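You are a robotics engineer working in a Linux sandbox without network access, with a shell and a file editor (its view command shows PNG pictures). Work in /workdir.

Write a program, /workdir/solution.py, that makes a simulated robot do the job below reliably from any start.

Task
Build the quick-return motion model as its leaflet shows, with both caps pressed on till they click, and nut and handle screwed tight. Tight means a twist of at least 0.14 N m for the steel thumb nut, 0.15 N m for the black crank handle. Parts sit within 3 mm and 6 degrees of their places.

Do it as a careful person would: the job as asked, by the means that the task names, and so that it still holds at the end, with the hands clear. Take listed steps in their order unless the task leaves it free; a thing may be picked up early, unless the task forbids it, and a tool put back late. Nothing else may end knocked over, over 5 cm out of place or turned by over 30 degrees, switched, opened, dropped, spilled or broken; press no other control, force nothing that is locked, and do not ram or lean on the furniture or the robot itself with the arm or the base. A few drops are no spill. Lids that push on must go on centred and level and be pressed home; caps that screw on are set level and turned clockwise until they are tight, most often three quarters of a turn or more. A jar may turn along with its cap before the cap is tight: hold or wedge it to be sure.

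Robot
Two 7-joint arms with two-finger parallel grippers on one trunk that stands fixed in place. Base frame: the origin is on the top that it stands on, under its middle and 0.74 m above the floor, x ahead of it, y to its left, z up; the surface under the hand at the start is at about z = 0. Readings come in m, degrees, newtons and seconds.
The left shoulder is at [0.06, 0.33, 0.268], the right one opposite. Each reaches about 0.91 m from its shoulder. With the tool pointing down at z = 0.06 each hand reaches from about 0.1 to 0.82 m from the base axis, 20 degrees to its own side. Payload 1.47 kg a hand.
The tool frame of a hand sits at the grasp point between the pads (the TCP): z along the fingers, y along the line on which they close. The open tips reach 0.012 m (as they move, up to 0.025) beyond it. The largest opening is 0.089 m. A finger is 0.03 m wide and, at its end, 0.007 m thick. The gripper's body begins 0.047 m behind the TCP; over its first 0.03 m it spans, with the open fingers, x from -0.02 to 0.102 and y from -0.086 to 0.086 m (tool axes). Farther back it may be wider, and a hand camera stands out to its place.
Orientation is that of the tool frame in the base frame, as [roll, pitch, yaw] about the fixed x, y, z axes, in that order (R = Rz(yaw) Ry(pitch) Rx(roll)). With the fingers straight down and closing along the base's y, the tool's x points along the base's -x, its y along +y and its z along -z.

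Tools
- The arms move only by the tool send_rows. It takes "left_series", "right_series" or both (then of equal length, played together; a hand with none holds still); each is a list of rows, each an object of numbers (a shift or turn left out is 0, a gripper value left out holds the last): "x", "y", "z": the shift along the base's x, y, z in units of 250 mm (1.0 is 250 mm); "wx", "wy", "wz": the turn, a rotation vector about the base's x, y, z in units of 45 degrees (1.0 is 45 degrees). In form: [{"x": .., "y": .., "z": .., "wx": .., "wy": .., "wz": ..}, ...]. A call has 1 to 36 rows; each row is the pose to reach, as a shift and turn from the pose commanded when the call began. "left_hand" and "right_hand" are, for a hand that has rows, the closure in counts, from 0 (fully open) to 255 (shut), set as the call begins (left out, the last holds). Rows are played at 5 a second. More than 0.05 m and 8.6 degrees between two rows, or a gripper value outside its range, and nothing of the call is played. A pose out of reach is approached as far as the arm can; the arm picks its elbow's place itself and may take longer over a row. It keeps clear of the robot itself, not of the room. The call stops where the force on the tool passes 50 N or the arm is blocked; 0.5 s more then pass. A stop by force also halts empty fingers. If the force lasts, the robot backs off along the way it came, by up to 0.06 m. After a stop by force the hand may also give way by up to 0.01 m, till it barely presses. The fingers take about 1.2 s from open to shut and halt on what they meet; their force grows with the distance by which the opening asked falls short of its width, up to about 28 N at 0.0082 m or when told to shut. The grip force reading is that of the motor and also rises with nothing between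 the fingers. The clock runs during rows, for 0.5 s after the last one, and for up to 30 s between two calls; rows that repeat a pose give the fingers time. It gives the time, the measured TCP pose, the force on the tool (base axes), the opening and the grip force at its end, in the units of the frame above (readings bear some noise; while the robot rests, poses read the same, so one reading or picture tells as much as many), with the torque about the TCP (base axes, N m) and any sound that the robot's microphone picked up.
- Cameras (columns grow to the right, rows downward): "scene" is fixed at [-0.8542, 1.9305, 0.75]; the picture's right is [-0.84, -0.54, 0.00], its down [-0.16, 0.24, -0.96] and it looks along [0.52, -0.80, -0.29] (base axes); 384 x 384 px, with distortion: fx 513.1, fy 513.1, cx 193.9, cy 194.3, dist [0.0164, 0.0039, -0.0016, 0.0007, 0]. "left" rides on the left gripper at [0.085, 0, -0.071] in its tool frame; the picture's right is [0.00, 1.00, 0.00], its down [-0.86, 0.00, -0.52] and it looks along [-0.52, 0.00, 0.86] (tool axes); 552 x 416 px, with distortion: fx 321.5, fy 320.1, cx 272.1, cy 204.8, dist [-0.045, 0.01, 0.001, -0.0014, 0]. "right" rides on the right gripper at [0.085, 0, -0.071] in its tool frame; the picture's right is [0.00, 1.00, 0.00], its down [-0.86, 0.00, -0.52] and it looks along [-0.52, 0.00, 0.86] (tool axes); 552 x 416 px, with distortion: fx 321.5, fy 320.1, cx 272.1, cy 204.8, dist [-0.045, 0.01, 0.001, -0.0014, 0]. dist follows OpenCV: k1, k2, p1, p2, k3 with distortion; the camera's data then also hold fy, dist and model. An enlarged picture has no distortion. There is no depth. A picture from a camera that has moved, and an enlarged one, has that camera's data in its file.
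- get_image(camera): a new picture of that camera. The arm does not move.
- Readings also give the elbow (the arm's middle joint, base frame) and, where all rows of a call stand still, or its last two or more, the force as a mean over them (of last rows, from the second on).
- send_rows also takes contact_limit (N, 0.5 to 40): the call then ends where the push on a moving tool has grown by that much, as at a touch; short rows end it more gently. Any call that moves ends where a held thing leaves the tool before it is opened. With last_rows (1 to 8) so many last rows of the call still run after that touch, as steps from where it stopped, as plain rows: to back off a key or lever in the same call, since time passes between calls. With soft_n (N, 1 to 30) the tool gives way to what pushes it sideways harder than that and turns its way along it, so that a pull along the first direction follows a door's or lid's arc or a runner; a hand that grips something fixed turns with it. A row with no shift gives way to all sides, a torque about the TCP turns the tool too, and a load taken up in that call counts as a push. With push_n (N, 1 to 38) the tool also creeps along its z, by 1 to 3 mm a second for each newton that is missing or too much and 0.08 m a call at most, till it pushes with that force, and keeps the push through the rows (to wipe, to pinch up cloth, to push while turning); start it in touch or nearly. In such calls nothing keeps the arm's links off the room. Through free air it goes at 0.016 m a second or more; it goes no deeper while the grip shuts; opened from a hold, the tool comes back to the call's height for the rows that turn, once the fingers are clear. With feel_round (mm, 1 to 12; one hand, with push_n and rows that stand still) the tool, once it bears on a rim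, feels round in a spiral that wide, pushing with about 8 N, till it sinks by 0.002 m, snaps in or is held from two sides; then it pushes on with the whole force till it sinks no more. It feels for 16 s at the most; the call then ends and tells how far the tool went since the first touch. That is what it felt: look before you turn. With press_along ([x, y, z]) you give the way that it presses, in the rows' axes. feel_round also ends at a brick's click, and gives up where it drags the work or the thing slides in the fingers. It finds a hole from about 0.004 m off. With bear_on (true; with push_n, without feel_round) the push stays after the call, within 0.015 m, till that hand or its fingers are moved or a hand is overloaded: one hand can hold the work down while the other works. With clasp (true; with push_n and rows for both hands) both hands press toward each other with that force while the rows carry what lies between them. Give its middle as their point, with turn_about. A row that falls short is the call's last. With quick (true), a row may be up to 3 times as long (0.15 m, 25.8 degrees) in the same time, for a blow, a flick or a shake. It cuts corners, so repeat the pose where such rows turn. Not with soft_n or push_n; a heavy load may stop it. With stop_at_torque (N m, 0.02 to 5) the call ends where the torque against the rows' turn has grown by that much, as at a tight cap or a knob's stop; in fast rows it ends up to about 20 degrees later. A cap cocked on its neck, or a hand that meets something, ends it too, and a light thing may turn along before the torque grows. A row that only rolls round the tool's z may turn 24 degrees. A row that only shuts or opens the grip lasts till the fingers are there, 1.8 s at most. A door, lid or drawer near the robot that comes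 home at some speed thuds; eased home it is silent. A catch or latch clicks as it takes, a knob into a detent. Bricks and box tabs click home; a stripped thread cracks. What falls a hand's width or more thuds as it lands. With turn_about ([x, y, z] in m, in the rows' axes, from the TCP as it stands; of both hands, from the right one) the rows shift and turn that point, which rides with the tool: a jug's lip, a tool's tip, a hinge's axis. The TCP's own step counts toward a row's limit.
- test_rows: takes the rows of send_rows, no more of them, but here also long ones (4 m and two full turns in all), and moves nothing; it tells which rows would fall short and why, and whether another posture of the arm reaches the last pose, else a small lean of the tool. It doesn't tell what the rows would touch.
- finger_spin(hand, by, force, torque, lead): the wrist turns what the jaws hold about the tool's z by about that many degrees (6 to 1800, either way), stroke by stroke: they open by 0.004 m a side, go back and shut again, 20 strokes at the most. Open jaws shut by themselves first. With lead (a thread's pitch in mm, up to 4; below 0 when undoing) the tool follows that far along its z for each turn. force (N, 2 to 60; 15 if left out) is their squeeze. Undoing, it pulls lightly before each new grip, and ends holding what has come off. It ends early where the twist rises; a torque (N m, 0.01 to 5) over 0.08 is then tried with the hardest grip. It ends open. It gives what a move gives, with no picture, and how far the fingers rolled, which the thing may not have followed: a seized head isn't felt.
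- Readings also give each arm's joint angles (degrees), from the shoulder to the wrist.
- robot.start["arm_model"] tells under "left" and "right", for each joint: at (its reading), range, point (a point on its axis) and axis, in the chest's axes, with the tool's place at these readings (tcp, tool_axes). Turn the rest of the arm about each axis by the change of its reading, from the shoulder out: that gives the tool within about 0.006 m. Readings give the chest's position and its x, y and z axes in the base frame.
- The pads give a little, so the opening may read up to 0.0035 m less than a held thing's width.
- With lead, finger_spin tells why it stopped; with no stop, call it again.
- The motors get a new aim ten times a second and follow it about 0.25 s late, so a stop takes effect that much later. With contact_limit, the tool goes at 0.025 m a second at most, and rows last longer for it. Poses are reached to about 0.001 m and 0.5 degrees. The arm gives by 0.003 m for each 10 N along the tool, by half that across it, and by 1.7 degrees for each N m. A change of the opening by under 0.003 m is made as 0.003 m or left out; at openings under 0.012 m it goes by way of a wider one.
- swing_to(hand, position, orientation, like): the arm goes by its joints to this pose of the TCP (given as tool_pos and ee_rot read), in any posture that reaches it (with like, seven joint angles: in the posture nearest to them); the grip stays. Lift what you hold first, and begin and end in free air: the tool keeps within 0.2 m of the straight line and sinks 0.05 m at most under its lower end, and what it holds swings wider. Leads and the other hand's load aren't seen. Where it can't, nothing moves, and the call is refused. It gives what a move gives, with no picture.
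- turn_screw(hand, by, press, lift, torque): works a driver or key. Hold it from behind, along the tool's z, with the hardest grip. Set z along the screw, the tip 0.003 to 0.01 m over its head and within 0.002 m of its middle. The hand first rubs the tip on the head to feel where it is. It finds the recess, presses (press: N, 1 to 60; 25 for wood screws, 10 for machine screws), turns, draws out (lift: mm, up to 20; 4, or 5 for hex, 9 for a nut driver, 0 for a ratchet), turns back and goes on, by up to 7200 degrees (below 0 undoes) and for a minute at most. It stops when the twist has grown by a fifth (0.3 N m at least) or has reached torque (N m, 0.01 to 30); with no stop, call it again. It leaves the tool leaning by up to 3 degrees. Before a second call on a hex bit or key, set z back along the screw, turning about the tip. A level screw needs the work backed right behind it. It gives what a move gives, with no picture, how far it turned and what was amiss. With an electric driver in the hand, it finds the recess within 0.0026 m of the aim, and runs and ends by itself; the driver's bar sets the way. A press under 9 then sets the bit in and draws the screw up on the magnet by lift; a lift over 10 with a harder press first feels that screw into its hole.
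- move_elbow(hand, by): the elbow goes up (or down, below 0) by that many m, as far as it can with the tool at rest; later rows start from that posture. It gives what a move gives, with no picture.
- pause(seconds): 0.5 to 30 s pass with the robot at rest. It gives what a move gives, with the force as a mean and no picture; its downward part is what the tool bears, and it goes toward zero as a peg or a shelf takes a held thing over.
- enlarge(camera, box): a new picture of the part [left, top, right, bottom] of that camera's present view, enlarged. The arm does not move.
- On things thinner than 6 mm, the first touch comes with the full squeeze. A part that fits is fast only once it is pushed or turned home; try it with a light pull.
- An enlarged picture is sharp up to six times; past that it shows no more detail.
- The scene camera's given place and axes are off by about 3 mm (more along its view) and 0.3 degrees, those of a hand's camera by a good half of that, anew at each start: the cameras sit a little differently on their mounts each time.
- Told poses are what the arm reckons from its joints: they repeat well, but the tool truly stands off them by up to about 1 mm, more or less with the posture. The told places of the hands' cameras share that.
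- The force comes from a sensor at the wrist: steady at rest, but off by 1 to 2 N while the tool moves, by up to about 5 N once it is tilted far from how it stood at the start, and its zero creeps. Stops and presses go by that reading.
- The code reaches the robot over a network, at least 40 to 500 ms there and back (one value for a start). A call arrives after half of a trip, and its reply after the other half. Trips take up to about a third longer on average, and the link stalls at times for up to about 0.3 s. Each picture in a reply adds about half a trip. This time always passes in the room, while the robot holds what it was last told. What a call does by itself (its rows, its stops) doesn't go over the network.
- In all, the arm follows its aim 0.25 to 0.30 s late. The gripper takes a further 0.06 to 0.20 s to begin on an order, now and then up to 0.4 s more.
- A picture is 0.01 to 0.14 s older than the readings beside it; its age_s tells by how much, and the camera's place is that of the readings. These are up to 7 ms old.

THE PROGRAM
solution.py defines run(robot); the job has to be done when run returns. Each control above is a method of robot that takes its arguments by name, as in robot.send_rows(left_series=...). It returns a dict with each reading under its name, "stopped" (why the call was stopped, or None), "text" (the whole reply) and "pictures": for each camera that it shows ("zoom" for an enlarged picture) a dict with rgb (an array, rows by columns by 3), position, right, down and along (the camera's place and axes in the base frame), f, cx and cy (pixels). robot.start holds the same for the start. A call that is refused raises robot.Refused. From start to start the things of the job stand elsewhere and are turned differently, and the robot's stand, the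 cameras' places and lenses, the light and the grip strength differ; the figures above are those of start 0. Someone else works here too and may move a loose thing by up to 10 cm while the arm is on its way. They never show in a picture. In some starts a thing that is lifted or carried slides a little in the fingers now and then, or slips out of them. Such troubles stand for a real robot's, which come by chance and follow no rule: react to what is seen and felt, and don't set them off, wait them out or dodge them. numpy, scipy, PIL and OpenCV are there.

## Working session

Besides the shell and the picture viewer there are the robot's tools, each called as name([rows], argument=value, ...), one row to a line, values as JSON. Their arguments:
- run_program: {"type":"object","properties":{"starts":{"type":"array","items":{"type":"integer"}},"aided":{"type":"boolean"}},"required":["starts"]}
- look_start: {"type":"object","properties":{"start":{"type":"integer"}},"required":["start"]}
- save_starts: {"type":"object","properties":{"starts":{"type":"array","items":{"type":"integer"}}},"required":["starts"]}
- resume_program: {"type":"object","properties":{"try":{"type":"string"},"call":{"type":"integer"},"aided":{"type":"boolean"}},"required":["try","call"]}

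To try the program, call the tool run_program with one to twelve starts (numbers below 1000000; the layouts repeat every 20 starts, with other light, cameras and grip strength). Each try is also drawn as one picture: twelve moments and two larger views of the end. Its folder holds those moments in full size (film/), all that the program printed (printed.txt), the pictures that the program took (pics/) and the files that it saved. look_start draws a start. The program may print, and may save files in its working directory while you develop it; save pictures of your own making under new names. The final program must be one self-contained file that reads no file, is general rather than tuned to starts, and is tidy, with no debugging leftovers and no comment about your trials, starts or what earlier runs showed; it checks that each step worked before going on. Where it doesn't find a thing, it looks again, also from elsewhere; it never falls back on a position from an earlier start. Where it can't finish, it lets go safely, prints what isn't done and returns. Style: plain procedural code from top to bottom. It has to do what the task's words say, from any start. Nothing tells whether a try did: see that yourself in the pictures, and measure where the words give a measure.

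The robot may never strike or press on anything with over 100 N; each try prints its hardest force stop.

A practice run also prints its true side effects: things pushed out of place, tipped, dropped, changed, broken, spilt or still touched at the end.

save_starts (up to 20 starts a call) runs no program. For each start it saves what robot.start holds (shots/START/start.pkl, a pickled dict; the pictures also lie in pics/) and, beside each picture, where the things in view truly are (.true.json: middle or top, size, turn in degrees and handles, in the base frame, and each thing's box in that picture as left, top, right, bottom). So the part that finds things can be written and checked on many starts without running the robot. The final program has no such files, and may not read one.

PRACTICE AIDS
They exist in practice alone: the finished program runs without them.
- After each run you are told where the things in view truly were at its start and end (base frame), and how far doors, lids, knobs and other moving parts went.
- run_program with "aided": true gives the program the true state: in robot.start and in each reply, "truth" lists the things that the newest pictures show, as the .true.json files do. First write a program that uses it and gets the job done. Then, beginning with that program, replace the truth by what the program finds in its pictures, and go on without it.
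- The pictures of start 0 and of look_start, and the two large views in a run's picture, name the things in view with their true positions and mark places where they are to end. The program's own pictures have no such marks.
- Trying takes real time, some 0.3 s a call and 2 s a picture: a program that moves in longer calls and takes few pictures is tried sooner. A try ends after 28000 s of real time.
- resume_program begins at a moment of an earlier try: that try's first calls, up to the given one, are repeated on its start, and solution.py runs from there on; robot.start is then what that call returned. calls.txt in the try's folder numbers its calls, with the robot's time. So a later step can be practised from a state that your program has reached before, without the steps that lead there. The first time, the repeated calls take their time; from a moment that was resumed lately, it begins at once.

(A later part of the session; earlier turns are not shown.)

View /workdir/v/scenes.png

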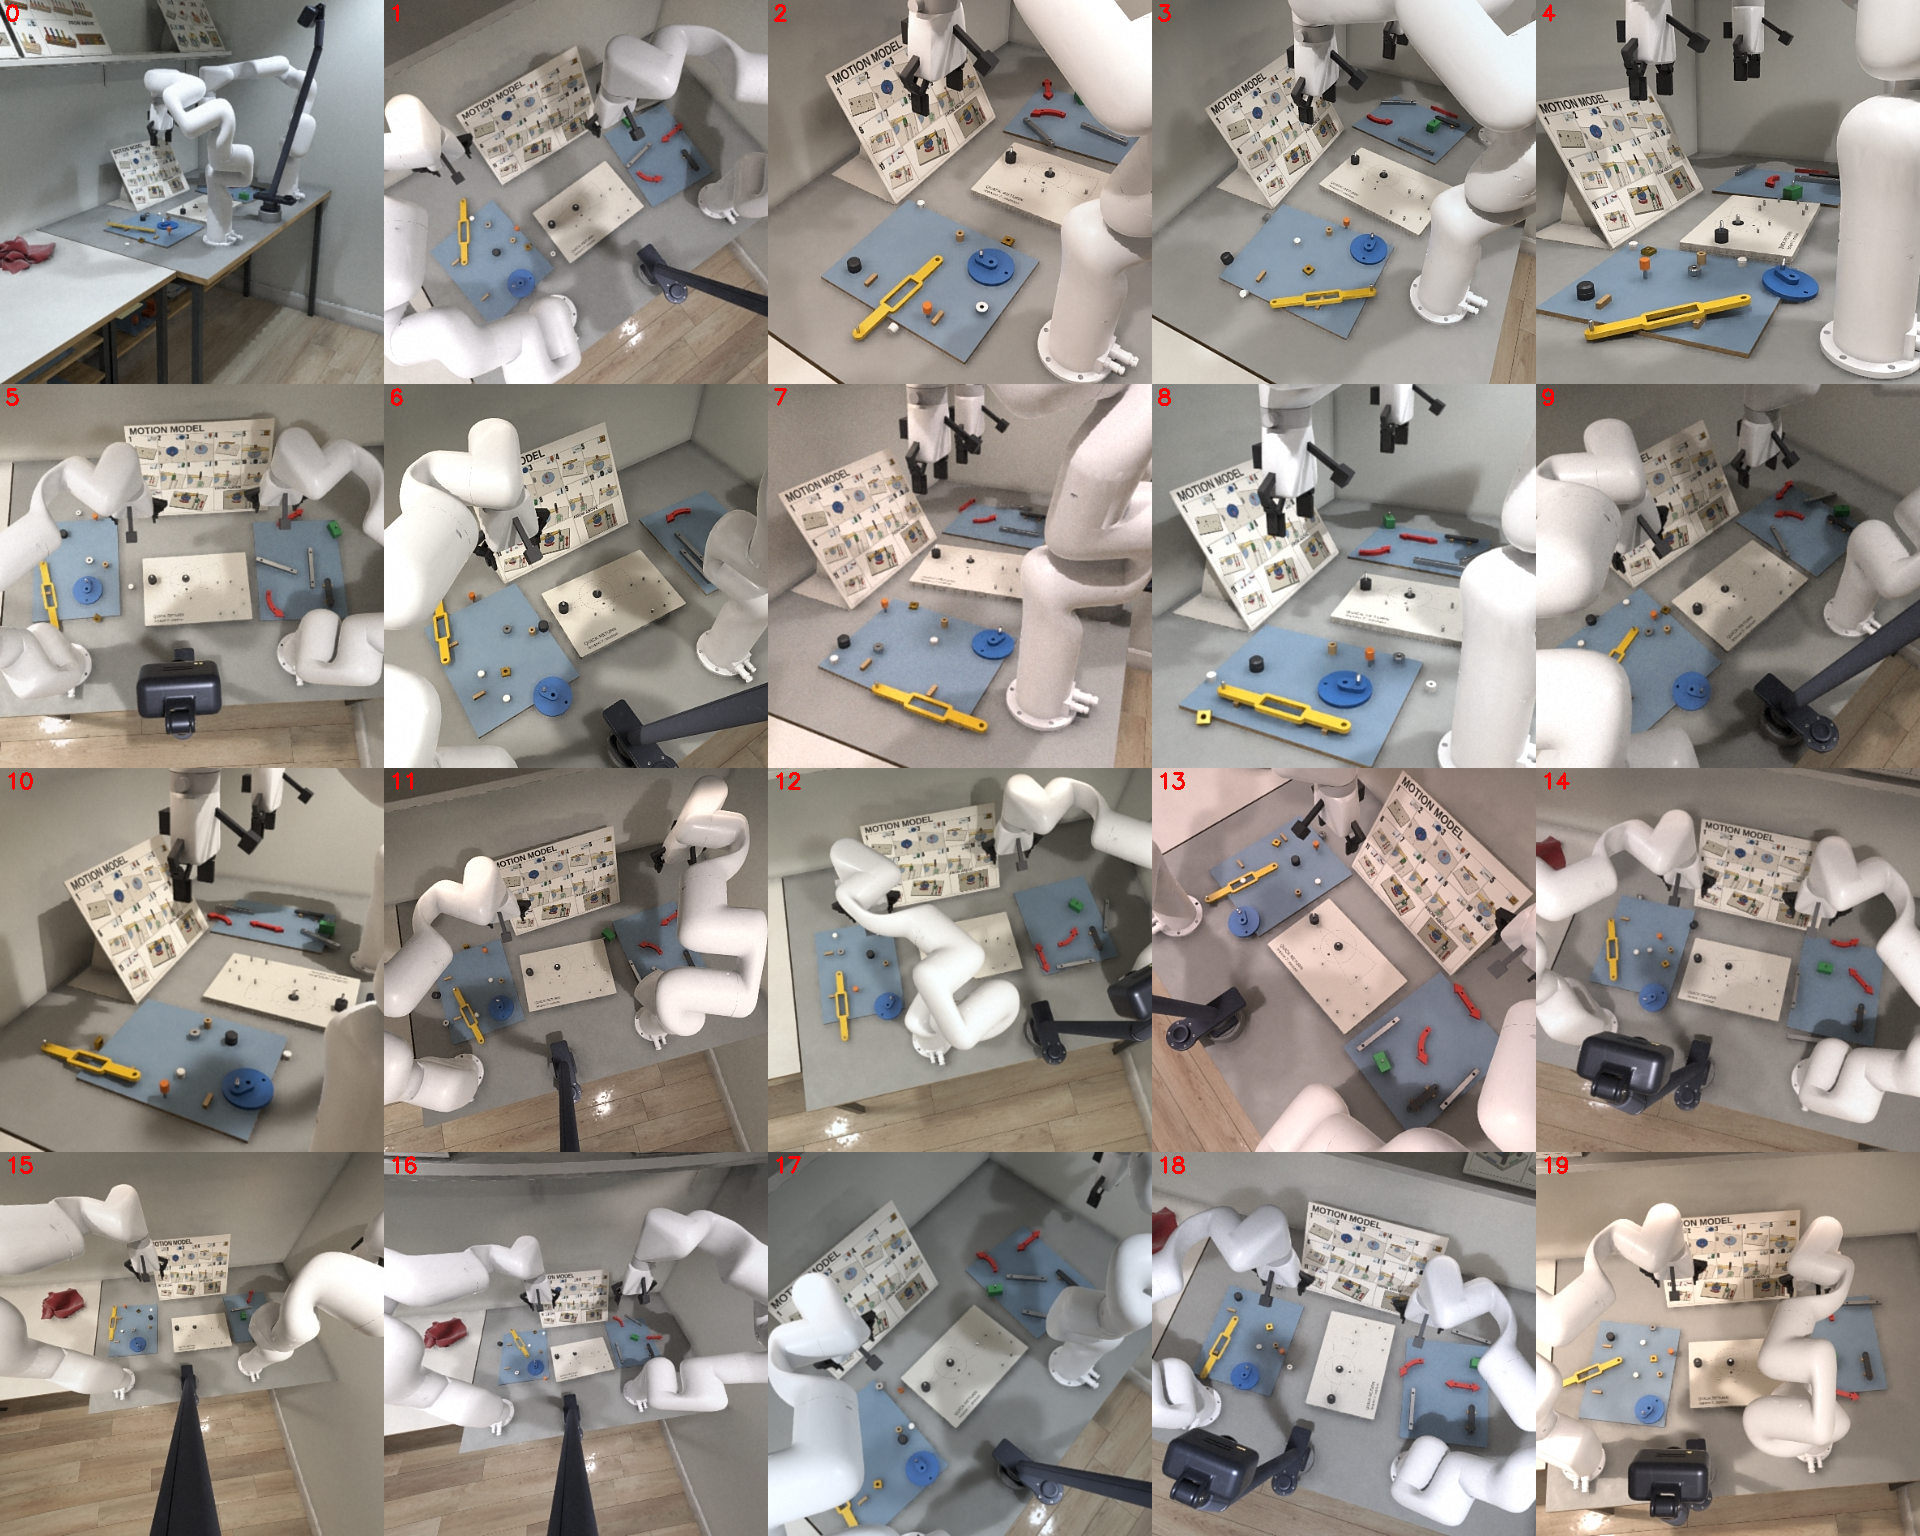

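```bash
cd /workdir; mkdir -p dev; cat > dev/base.py <<'E'
import numpy as np, cv2, pickle
from scipy.spatial.transform import Rotation as Rot
def pose(r,h): return np.array(r[h+'_tool_pos']), Rot.from_euler('xyz',r[h+'_ee_rot'],degrees=True).as_matrix()
def down(yaw=0,pitch=0,roll=0):
    return (Rot.from_euler('z',yaw,degrees=True)*Rot.from_euler('y',-pitch,degrees=True)*Rot.from_euler('x',roll,degrees=True)).as_matrix()@np.diag([-1.,1,-1])
class S: pass
def go(robot,h,p,R,hand=None,**kw):
    p0,R0=pose(S.r,h)
    d=np.array(p)-p0; w=Rot.from_matrix(R@R0.T).as_rotvec(degrees=True)
    n=int(max(1,np.ceil(np.linalg.norm(d)/0.04),np.ceil(np.linalg.norm(w)/8)))
    rows=[dict(zip(['x','y','z','wx','wy','wz'],map(float,np.r_[d/0.25,w/45]*(i+1)/n))) for i in range(n)]
    a={h+'_series':rows}
    if hand is not None: a[h+'_hand']=hand
    S.r=robot.send_rows(**a,**kw)
    return S.r
CAM=np.array([0.085,0,-0.071])
E
cat dev/base.py > solution.py; cat >> solution.py <<'E'
def run(robot):
    S.r=robot.start
    r=go(robot,'left',[0.35,0.4,0.35],down())
    print(r['text']); print(list(r['pictures']))
    R=down(0,32)
    for i,y in enumerate([-0.06,0.05,0.16]):
      r=go(robot,'right',np.array([0.32,y,0.27])-R@CAM,R)
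      print(r['text']); print(list(r['pictures']))
      robot.get_image(camera='right')
      for b in [[196,40,356,160],[196,130,356,250],[196,220,356,340]]:
        z=robot.enlarge(camera='right',box=b)
        print(z['text'],{k:(v if k!='rgb' else v.shape) for k,v in z['pictures']['zoom'].items()})
E
```

```text
(no output)
```

run_program(starts=[0])

```text
start 0: the program ran to its end; ended at 11 s after 16 calls; force stops 0; side effects: none; picture: runs/003_start0/film.png
truly, at the start (base frame, m): motion board middle [0.297, 0.051, 0.028], turned -91.0 degrees; blue crank wheel middle [0.306, 0.329, 0.027], turned -14.0 degrees; orange timing pin middle [0.239, 0.41, 0.026], turned 116.0 degrees; yellow slotted arm middle [0.41, 0.437, 0.025], turned 11.0 degrees; brass slide block middle [0.298, 0.51, 0.01], turned 171.0 degrees; guide rail middle [0.331, -0.186, 0.015], turned -112.0 degrees; guide rail middle [0.459, -0.256, 0.015], turned 125.0 degrees; green ram middle [0.216, -0.174, 0.03], turned -95.0 degrees; black link middle [0.227, -0.348, 0.021], turned -7.0 degrees; curved red arrow middle [0.427, -0.394, 0.014], turned 91.0 degrees; double red arrow middle [0.334, -0.34, 0.014], turned -43.0 degrees; white push cap middle [0.422, 0.23, 0.008], turned -5.0 degrees; white push cap middle [0.319, 0.569, 0.007], turned -173.0 degrees; steel thumb nut middle [0.454, 0.275, 0.015], turned 52.0 degrees; black crank handle middle [0.434, 0.329, 0.019], turned -110.0 degrees; parts board middle [0.34, 0.372, 0.014], turned -91.0 degrees
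truly, at the end (base frame, m): motion board middle [0.297, 0.051, 0.028], turned -91.0 degrees; blue crank wheel middle [0.306, 0.329, 0.027], turned -14.0 degrees; orange timing pin middle [0.239, 0.41, 0.026], turned 116.0 degrees; yellow slotted arm middle [0.41, 0.437, 0.025], turned 11.0 degrees; brass slide block middle [0.298, 0.51, 0.01], turned 171.0 degrees; guide rail middle [0.459, -0.256, 0.015], turned 125.0 degrees; green ram middle [0.216, -0.174, 0.03], turned -95.0 degrees; black link middle [0.227, -0.348, 0.021], turned -7.0 degrees; double red arrow middle [0.334, -0.34, 0.014], turned -43.0 degrees; white push cap middle [0.422, 0.23, 0.008], turned -5.0 degrees; white push cap middle [0.319, 0.569, 0.007], turned -173.0 degrees; steel thumb nut middle [0.454, 0.275, 0.015], turned 52.0 degrees; black crank handle middle [0.434, 0.329, 0.019], turned -110.0 degrees; motion model leaflet middle [0.63, 0.027, 0.133], turned -91.0 degrees; parts board middle [0.34, 0.372, 0.014], turned -91.0 degrees
4508, 0.001 , 0.8927]), 'along': array([ 8.927e-01,  1.000e-04, -4.508e-01]), 'f': 1088.0, 'cx': 261.6, 'cy': 569.6, 'age_s': 0.056, 'rgb': (417, 552, 3)}
3.43 times; it has an f, cx and cy of its own {'position': array([0.3205, 0.0498, 0.2702]), 'right': array([-6.e-04,  1.e+00, -1.e-03]), 'down': array([0.4508, 0.0011, 0.8927]), 'along': array([ 8.927e-01,  1.000e-04, -4.508e-01]), 'f': 1102.8, 'cx': 262.0, 'cy': 260.1, 'age_s': 0.048, 'rgb': (417, 552, 3)}
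3.42 times; it has an f, cx and cy of its own {'position': array([0.3205, 0.0498, 0.2702]), 'right': array([-6.e-04,  1.e+00, -1.e-03]), 'down': array([0.4508, 0.0011, 0.8927]), 'along': array([ 8.927e-01,  2.000e-04, -4.508e-01]), 'f': 1098.1, 'cx': 261.8, 'cy': -51.8, 'age_s': 0.026, 'rgb': (417, 552, 3)}
time: 9.3
left_tool_pos: [0.3502, 0.3998, 0.3504]
left_ee_rot: [180.0, 0.0, -180.0]
left_contact_force: [-0.2, 0.1, 0.2]
left_moment: [-0.02, -0.02, -0.01]
left_gripper_width: 0.0888
left_finger_force: 0.1
left_joint angles: [54.7, -53.7, -39.1, 125.3, -31.0, 99.7, -156.7]
left_elbow: [-0.0349, 0.522, 0.4752]
right_tool_pos: [0.4294, 0.1605, 0.2543]
right_ee_rot: [-179.9, 32.0, -180.0]
right_contact_force: [0.0, 0.4, 0.0]
right_moment: [-0.02, 0.01, -0.03]
right_gripper_width: 0.0888
right_finger_force: 0.0
right_joint angles: [48.3, 16.6, 15.0, 99.1, -40.3, 55.6, -97.2]
right_elbow: [0.1381, -0.222, 0.5339]
right joints allow a turn about the tool's z of: [280.0, -80.0]
chest position: [0.0, 0.0001, 0.268]
chest axes: [[1.0, 0.0001, 0.0], [-0.0001, 1.0, 0.0], [0.0, 0.0, 1.0]]
[]
3.38 times; it has an f, cx and cy of its own {'position': array([0.3202, 0.1602, 0.2688]), 'right': array([-6.e-04,  1.e+00, -6.e-04]), 'down': array([4.507e-01, 8.000e-04, 8.927e-01]), 'along': array([ 8.927e-01,  2.000e-04, -4.507e-01]), 'f': 1088.0, 'cx': 261.6, 'cy': 569.6, 'age_s': 0.044, 'rgb': (417, 552, 3)}
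3.43 times; it has an f, cx and cy of its own {'position': array([0.3202, 0.1601, 0.2688]), 'right': array([-7.e-04,  1.e+00, -7.e-04]), 'down': array([0.4507, 0.0009, 0.8927]), 'along': array([ 8.927e-01,  3.000e-04, -4.507e-01]), 'f': 1102.8, 'cx': 262.0, 'cy': 260.1, 'age_s': 0.025, 'rgb': (417, 552, 3)}
3.42 times; it has an f, cx and cy of its own {'position': array([0.3202, 0.1602, 0.2688]), 'right': array([-8.e-04,  1.e+00, -7.e-04]), 'down': array([0.4507, 0.0009, 0.8927]), 'along': array([ 8.927e-01,  3.000e-04, -4.507e-01]), 'f': 1098.1, 'cx': 261.8, 'cy': -51.8, 'age_s': 0.027, 'rgb': (417, 552, 3)}
```

```bash
cd /workdir; ls -R runs/003_start0 | head -70; cat runs/003_start0/calls.txt; python3 -c "
import cv2,glob,numpy as np
f=sorted(glob.glob('runs/003_start0/pics/*zoom.png'))
print(f)
ims=[cv2.imread(x) for x in f]
m=np.hstack([np.vstack(ims[i*3:i*3+3]) for i in range(3)])
cv2.imwrite('v/a.png',m[::-1,::-1])
"
```

```text
runs/003_start0:
calls.txt
film
film.png
pics
printed.txt
solution.py

runs/003_start0/film:
00_0s.png
01_0s.png
02_0s.png
03_7s.png
04_7s.png
05_7s.png
06_7s.png
07_7s.png
08_7s.png
09_11s.png
10_11s.png
11_11s.png

runs/003_start0/pics:
000_left.json
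000_left.png
000_right.json
000_right.png
000_scene.json
000_scene.png
003_right.json
003_right.png
004_zoom.json
004_zoom.png
005_zoom.json
005_zoom.png
006_zoom.json
006_zoom.png
009_right.json
009_right.png
010_zoom.json
010_zoom.png
011_zoom.json
011_zoom.png
012_zoom.json
012_zoom.png
014_right.json
014_right.png
015_zoom.json
015_zoom.png
016_zoom.json
016_zoom.png
017_zoom.json
017_zoom.png
1 2.0 s send_rows
2 3.5 s send_rows
3 3.7 s get_image
4 4.0 s enlarge
5 4.2 s enlarge
6 4.5 s enlarge
7 6.7 s send_rows
8 6.9 s get_image
9 7.2 s enlarge
10 7.4 s enlarge
11 7.7 s enlarge
12 9.3 s send_rows
13 9.6 s get_image
14 9.8 s enlarge
15 10.2 s enlarge
16 10.5 s enlarge
['runs/003_start0/pics/004_zoom.png', 'runs/003_start0/pics/005_zoom.png', 'runs/003_start0/pics/006_zoom.png', 'runs/003_start0/pics/010_zoom.png', 'runs/003_start0/pics/011_zoom.png', 'runs/003_start0/pics/012_zoom.png', 'runs/003_start0/pics/015_zoom.png', 'runs/003_start0/pics/016_zoom.png', 'runs/003_start0/pics/017_zoom.png']
```

View /workdir/v/a.png

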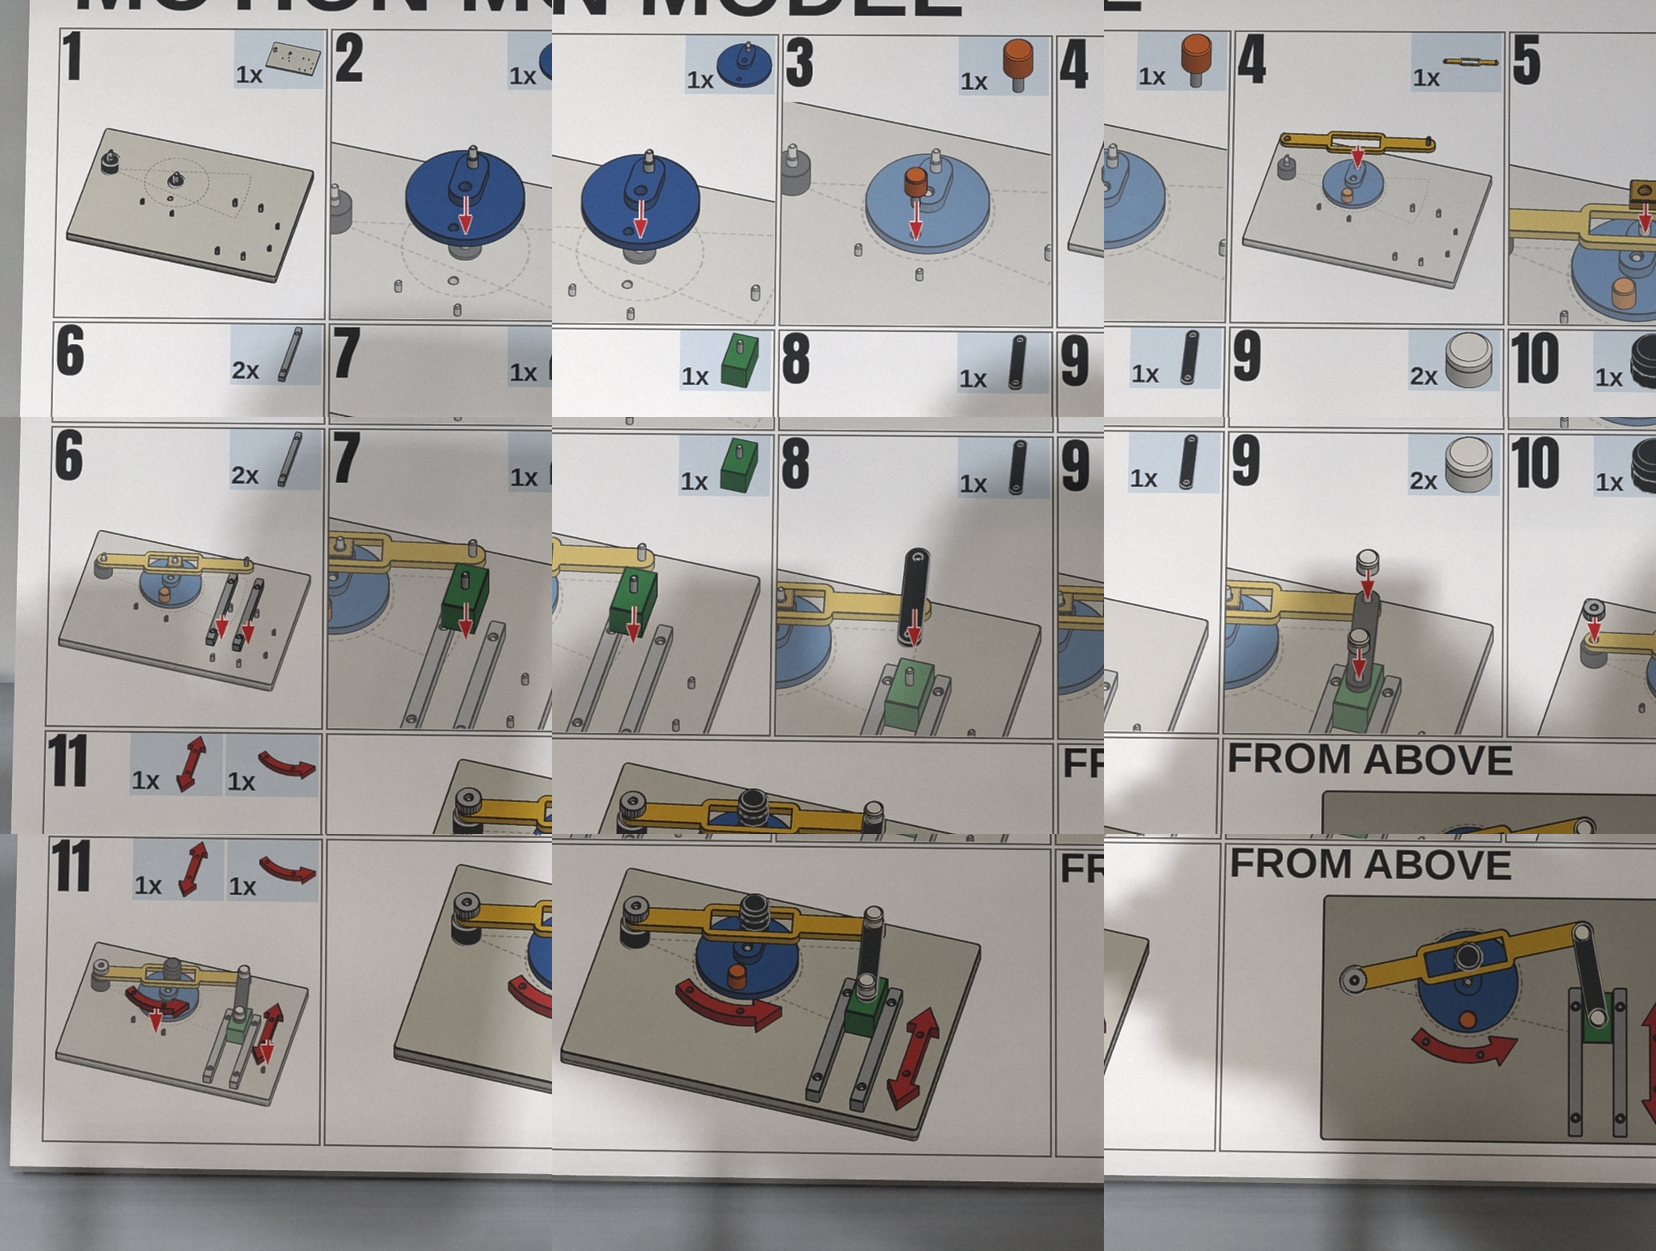

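```bash
cd /workdir; cat dev/base.py > solution.py; cat >> solution.py <<'E'
def proj(pic,P):
    d=np.array(P)-pic['position']; z=d@pic['along']
    return np.array([pic['cx']+pic['f']*(d@pic['right'])/z,pic['cy']+pic['f']*(d@pic['down'])/z]),z
def zoom(robot,h,pic,P,half):
    u,z=proj(pic,P); a=half*pic['f']/z
    return robot.enlarge(camera=h,box=[float(u[0]-a),float(u[1]-a*.75),float(u[0]+a),float(u[1]+a*.75)])
def run(robot):
    S.r=robot.start
    r=go(robot,'left',[0.35,0.4,0.35],down())
    R=down(0,32)
    r=go(robot,'right',np.array([0.32,-0.11,0.27])-R@CAM,R)
    for b in [[206,60,346,165],[206,150,346,255],[206,240,346,345],[246,75,346,150]]:
        z=robot.enlarge(camera='right',box=b)
    r=go(robot,'right',np.array([0.32,0.0,0.27])-R@CAM,R)
    for b in [[226,60,346,150]]:
        z=robot.enlarge(camera='right',box=b)
    R=down(0,-31)
    r=go(robot,'right',np.array([0.29,0.05,0.32])-R@CAM,R)
    print(r['text'])
    pic=robot.get_image(camera='right')['pictures']['right']
    for P in [(0.33,0.15,0.02),(0.33,0.05,0.02),(0.24,0.13,0.02),(0.25,0.05,0.02),(0.33,-0.05,0.02),(0.24,-0.05,0.02)]:
        zoom(robot,'right',pic,P,0.07)
E
```

```text
(no output)
```

run_program(starts=[0])

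```text
start 0: the program ran to its end; ended at 11 s after 16 calls; force stops 0; side effects: none; picture: runs/004_start0/film.png
truly, at the start (base frame, m): motion board middle [0.297, 0.051, 0.028], turned -91.0 degrees; blue crank wheel middle [0.306, 0.329, 0.027], turned -14.0 degrees; orange timing pin middle [0.239, 0.41, 0.026], turned 116.0 degrees; yellow slotted arm middle [0.41, 0.437, 0.025], turned 11.0 degrees; brass slide block middle [0.298, 0.51, 0.01], turned 171.0 degrees; guide rail middle [0.331, -0.186, 0.015], turned -112.0 degrees; guide rail middle [0.459, -0.256, 0.015], turned 125.0 degrees; green ram middle [0.216, -0.174, 0.03], turned -95.0 degrees; black link middle [0.227, -0.348, 0.021], turned -7.0 degrees; curved red arrow middle [0.427, -0.394, 0.014], turned 91.0 degrees; double red arrow middle [0.334, -0.34, 0.014], turned -43.0 degrees; white push cap middle [0.422, 0.23, 0.008], turned -5.0 degrees; white push cap middle [0.319, 0.569, 0.007], turned -173.0 degrees; steel thumb nut middle [0.454, 0.275, 0.015], turned 52.0 degrees; black crank handle middle [0.434, 0.329, 0.019], turned -110.0 degrees; parts board middle [0.34, 0.372, 0.014], turned -91.0 degrees
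truly, at the end (base frame, m): motion board middle [0.297, 0.051, 0.028], turned -91.0 degrees; blue crank wheel middle [0.306, 0.329, 0.027], turned -14.0 degrees; orange timing pin middle [0.239, 0.41, 0.026], turned 116.0 degrees; yellow slotted arm middle [0.41, 0.437, 0.025], turned 11.0 degrees; brass slide block middle [0.298, 0.51, 0.01], turned 171.0 degrees; guide rail middle [0.331, -0.186, 0.015], turned -112.0 degrees; guide rail middle [0.459, -0.256, 0.015], turned 125.0 degrees; green ram middle [0.216, -0.174, 0.03], turned -95.0 degrees; black link middle [0.227, -0.348, 0.021], turned -7.0 degrees; double red arrow middle [0.334, -0.34, 0.014], turned -43.0 degrees; white push cap middle [0.422, 0.23, 0.008], turned -5.0 degrees; white push cap middle [0.319, 0.569, 0.007], turned -173.0 degrees; steel thumb nut middle [0.454, 0.275, 0.015], turned 52.0 degrees; black crank handle middle [0.434, 0.329, 0.019], turned -110.0 degrees; motion model leaflet middle [0.63, 0.027, 0.133], turned -91.0 degrees; parts board middle [0.34, 0.372, 0.014], turned -91.0 degrees
time: 8.7
left_tool_pos: [0.3502, 0.3997, 0.3504]
left_ee_rot: [180.0, 0.0, -180.0]
left_contact_force: [-0.1, -0.2, 0.1]
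left_moment: [0.02, -0.02, 0.0]
left_gripper_width: 0.0888
left_finger_force: 0.1
left_joint angles: [54.7, -53.7, -39.1, 125.3, -31.0, 99.7, -156.7]
left_elbow: [-0.0349, 0.522, 0.4742]
right_tool_pos: [0.3259, 0.0507, 0.2159]
right_ee_rot: [-179.9, -31.0, -179.9]
right_contact_force: [-0.1, -0.8, -0.5]
right_moment: [0.05, 0.03, -0.07]
right_gripper_width: 0.0888
right_finger_force: 0.0
right_joint angles: [37.8, 16.9, 7.4, 98.5, 19.3, 87.7, -139.6]
right_elbow: [0.1631, -0.242, 0.5329]
right joints allow a turn about the tool's z of: [320.0, -40.0]
chest position: [0.0, 0.0001, 0.268]
chest axes: [[1.0, 0.0, 0.0], [0.0, 1.0, 0.0], [0.0, 0.0, 1.0]]
```

```bash
cd /workdir; cat > dev/m.py <<'E'
import cv2,glob,numpy as np,sys
# usage: m.py out cols flip files...
out,cols,flip=sys.argv[1],int(sys.argv[2]),int(sys.argv[3])
ims=[]
for f in sys.argv[4:]:
    im=cv2.imread(f); 
    if flip: im=im[::-1,::-1]
    c=np.zeros((420,556,3),np.uint8); s=min(1,420/im.shape[0],556/im.shape[1])
    if s<1: im=cv2.resize(im,None,fx=s,fy=s,interpolation=cv2.INTER_AREA)
    c[:im.shape[0],:im.shape[1]]=im[:420,:556]
    cv2.putText(c,f.split('/')[-1][:-4],(3,14),0,0.45,(0,255,255),1); ims.append(c)
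while len(ims)%cols: ims.append(np.zeros_like(ims[0]))
cv2.imwrite(out,np.vstack([np.hstack(ims[i:i+cols]) for i in range(0,len(ims),cols)]))
E
python3 dev/m.py v/a.png 3 1 runs/004_start0/pics/*zoom.png runs/004_start0/pics/010_right.png
```

```text
[ WARN:0@0.096] global loadsave.cpp:275 findDecoder imread_('runs/004_start0/pics/010_right.png'): can't open/read file: check file path/integrity
Traceback (most recent call last):
  File "/workdir/dev/m.py", line 7, in <module>
    if flip: im=im[::-1,::-1]
                ~~^^^^^^^^^^^
TypeError: 'NoneType' object is not subscriptable
```

View /workdir/v/a.png

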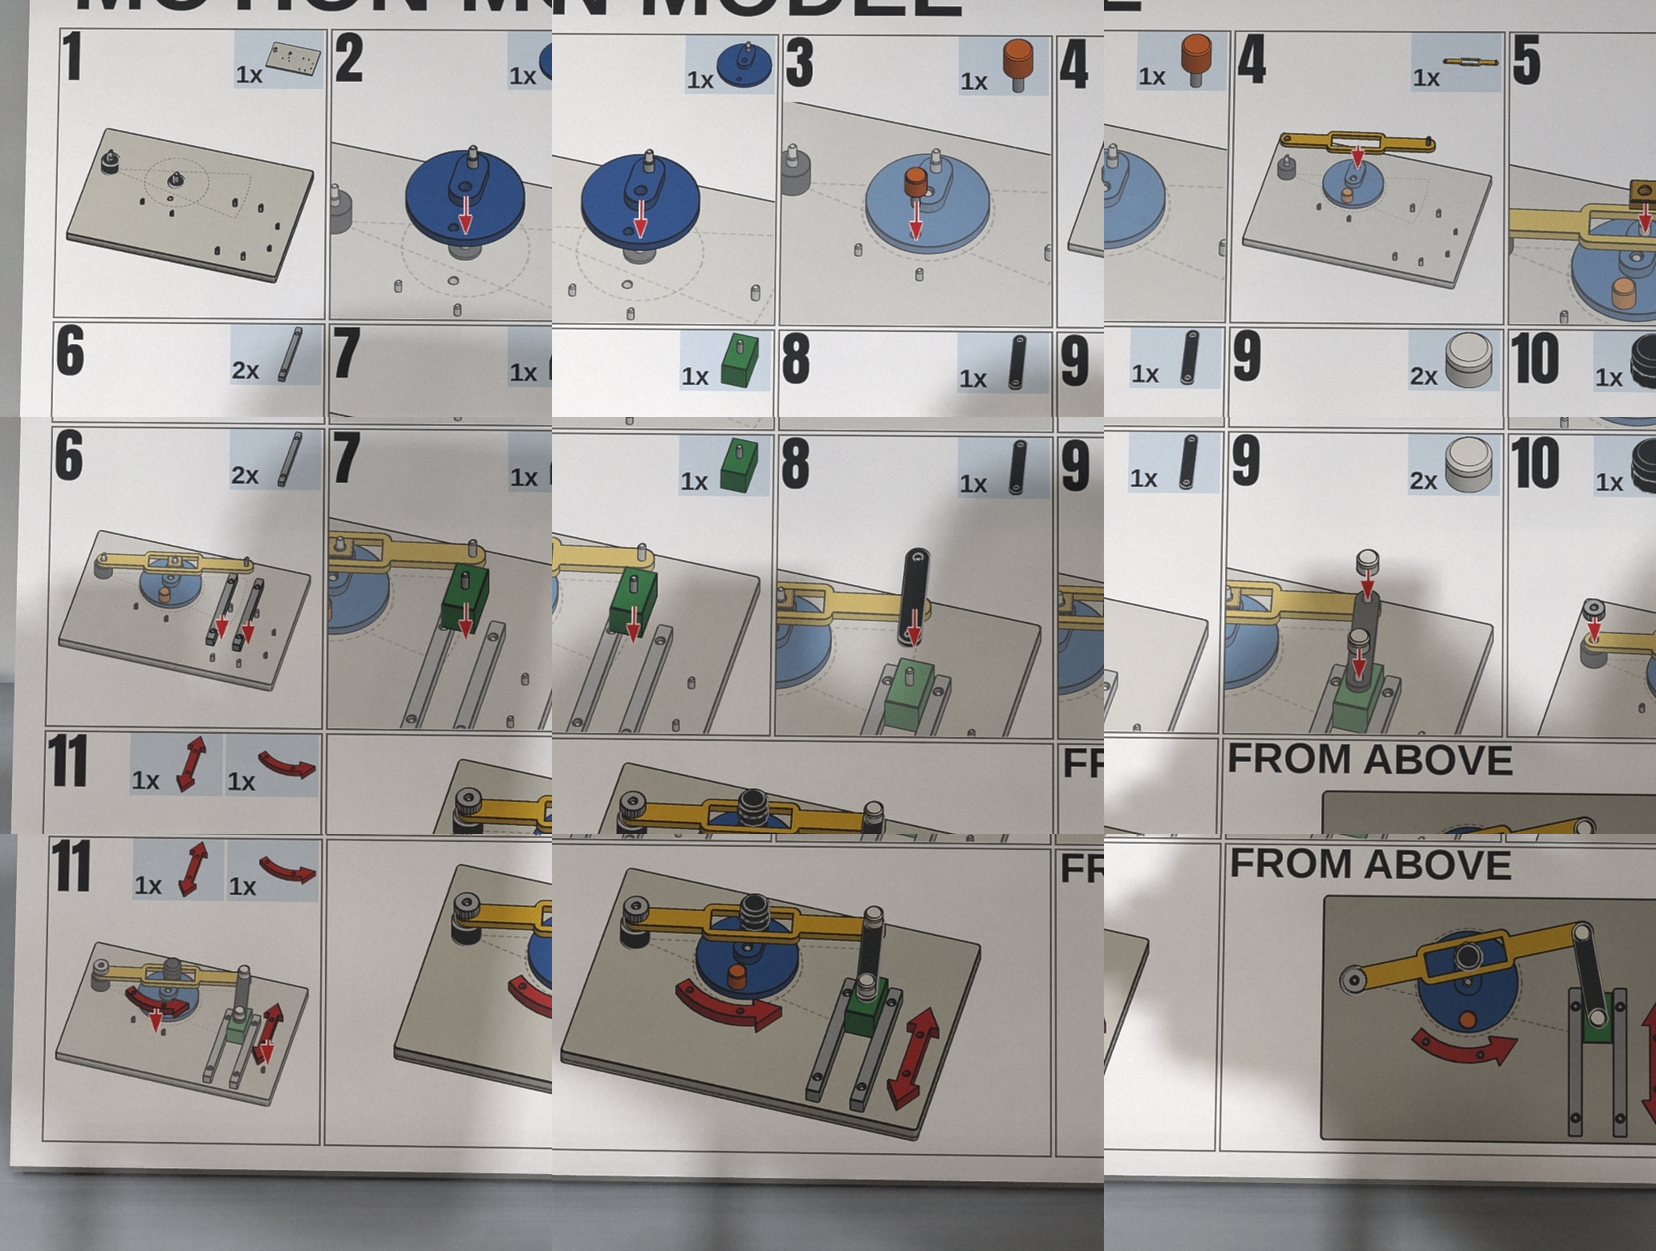

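```bash
cd /workdir; python3 dev/m.py v/a.png 3 1 runs/004_start0/pics/*zoom.png runs/004_start0/pics/00[1-9]_right.png
```

```text
[ WARN:0@0.100] global loadsave.cpp:275 findDecoder imread_('runs/004_start0/pics/00[1-9]_right.png'): can't open/read file: check file path/integrity
Traceback (most recent call last):
  File "/workdir/dev/m.py", line 7, in <module>
    if flip: im=im[::-1,::-1]
                ~~^^^^^^^^^^^
TypeError: 'NoneType' object is not subscriptable
```

View /workdir/v/a.png

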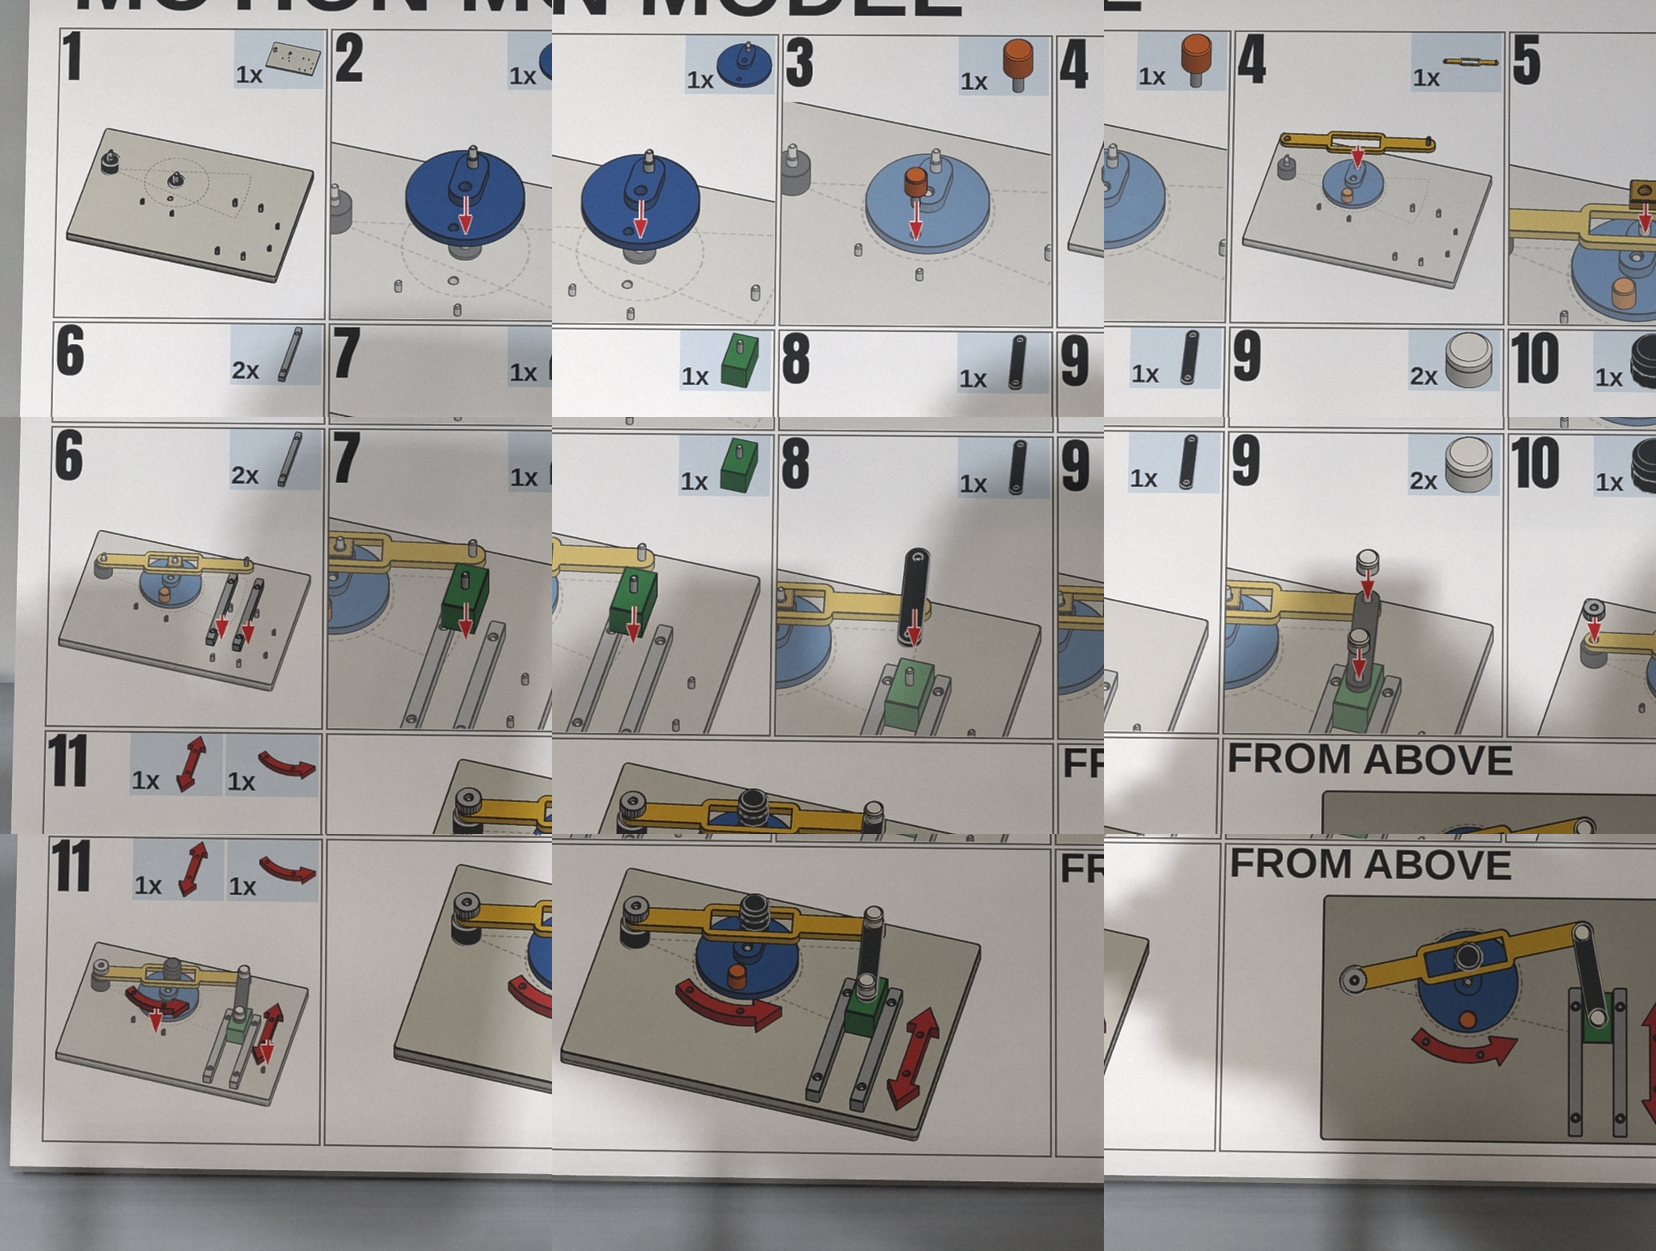

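```bash
cd /workdir; ls runs/004_start0/pics/*.png; rm v/a.png; python3 dev/m.py v/a.png 3 1 runs/004_start0/pics/*zoom.png $(ls runs/004_start0/pics/*right.png | tail -1)
```

```text
runs/004_start0/pics/000_left.png
runs/004_start0/pics/000_right.png
runs/004_start0/pics/000_scene.png
runs/004_start0/pics/003_zoom.png
runs/004_start0/pics/004_zoom.png
runs/004_start0/pics/005_zoom.png
runs/004_start0/pics/006_zoom.png
runs/004_start0/pics/009_zoom.png
runs/004_start0/pics/011_right.png
runs/004_start0/pics/012_zoom.png
runs/004_start0/pics/013_zoom.png
runs/004_start0/pics/014_zoom.png
runs/004_start0/pics/015_zoom.png
runs/004_start0/pics/016_zoom.png
runs/004_start0/pics/017_zoom.png
```

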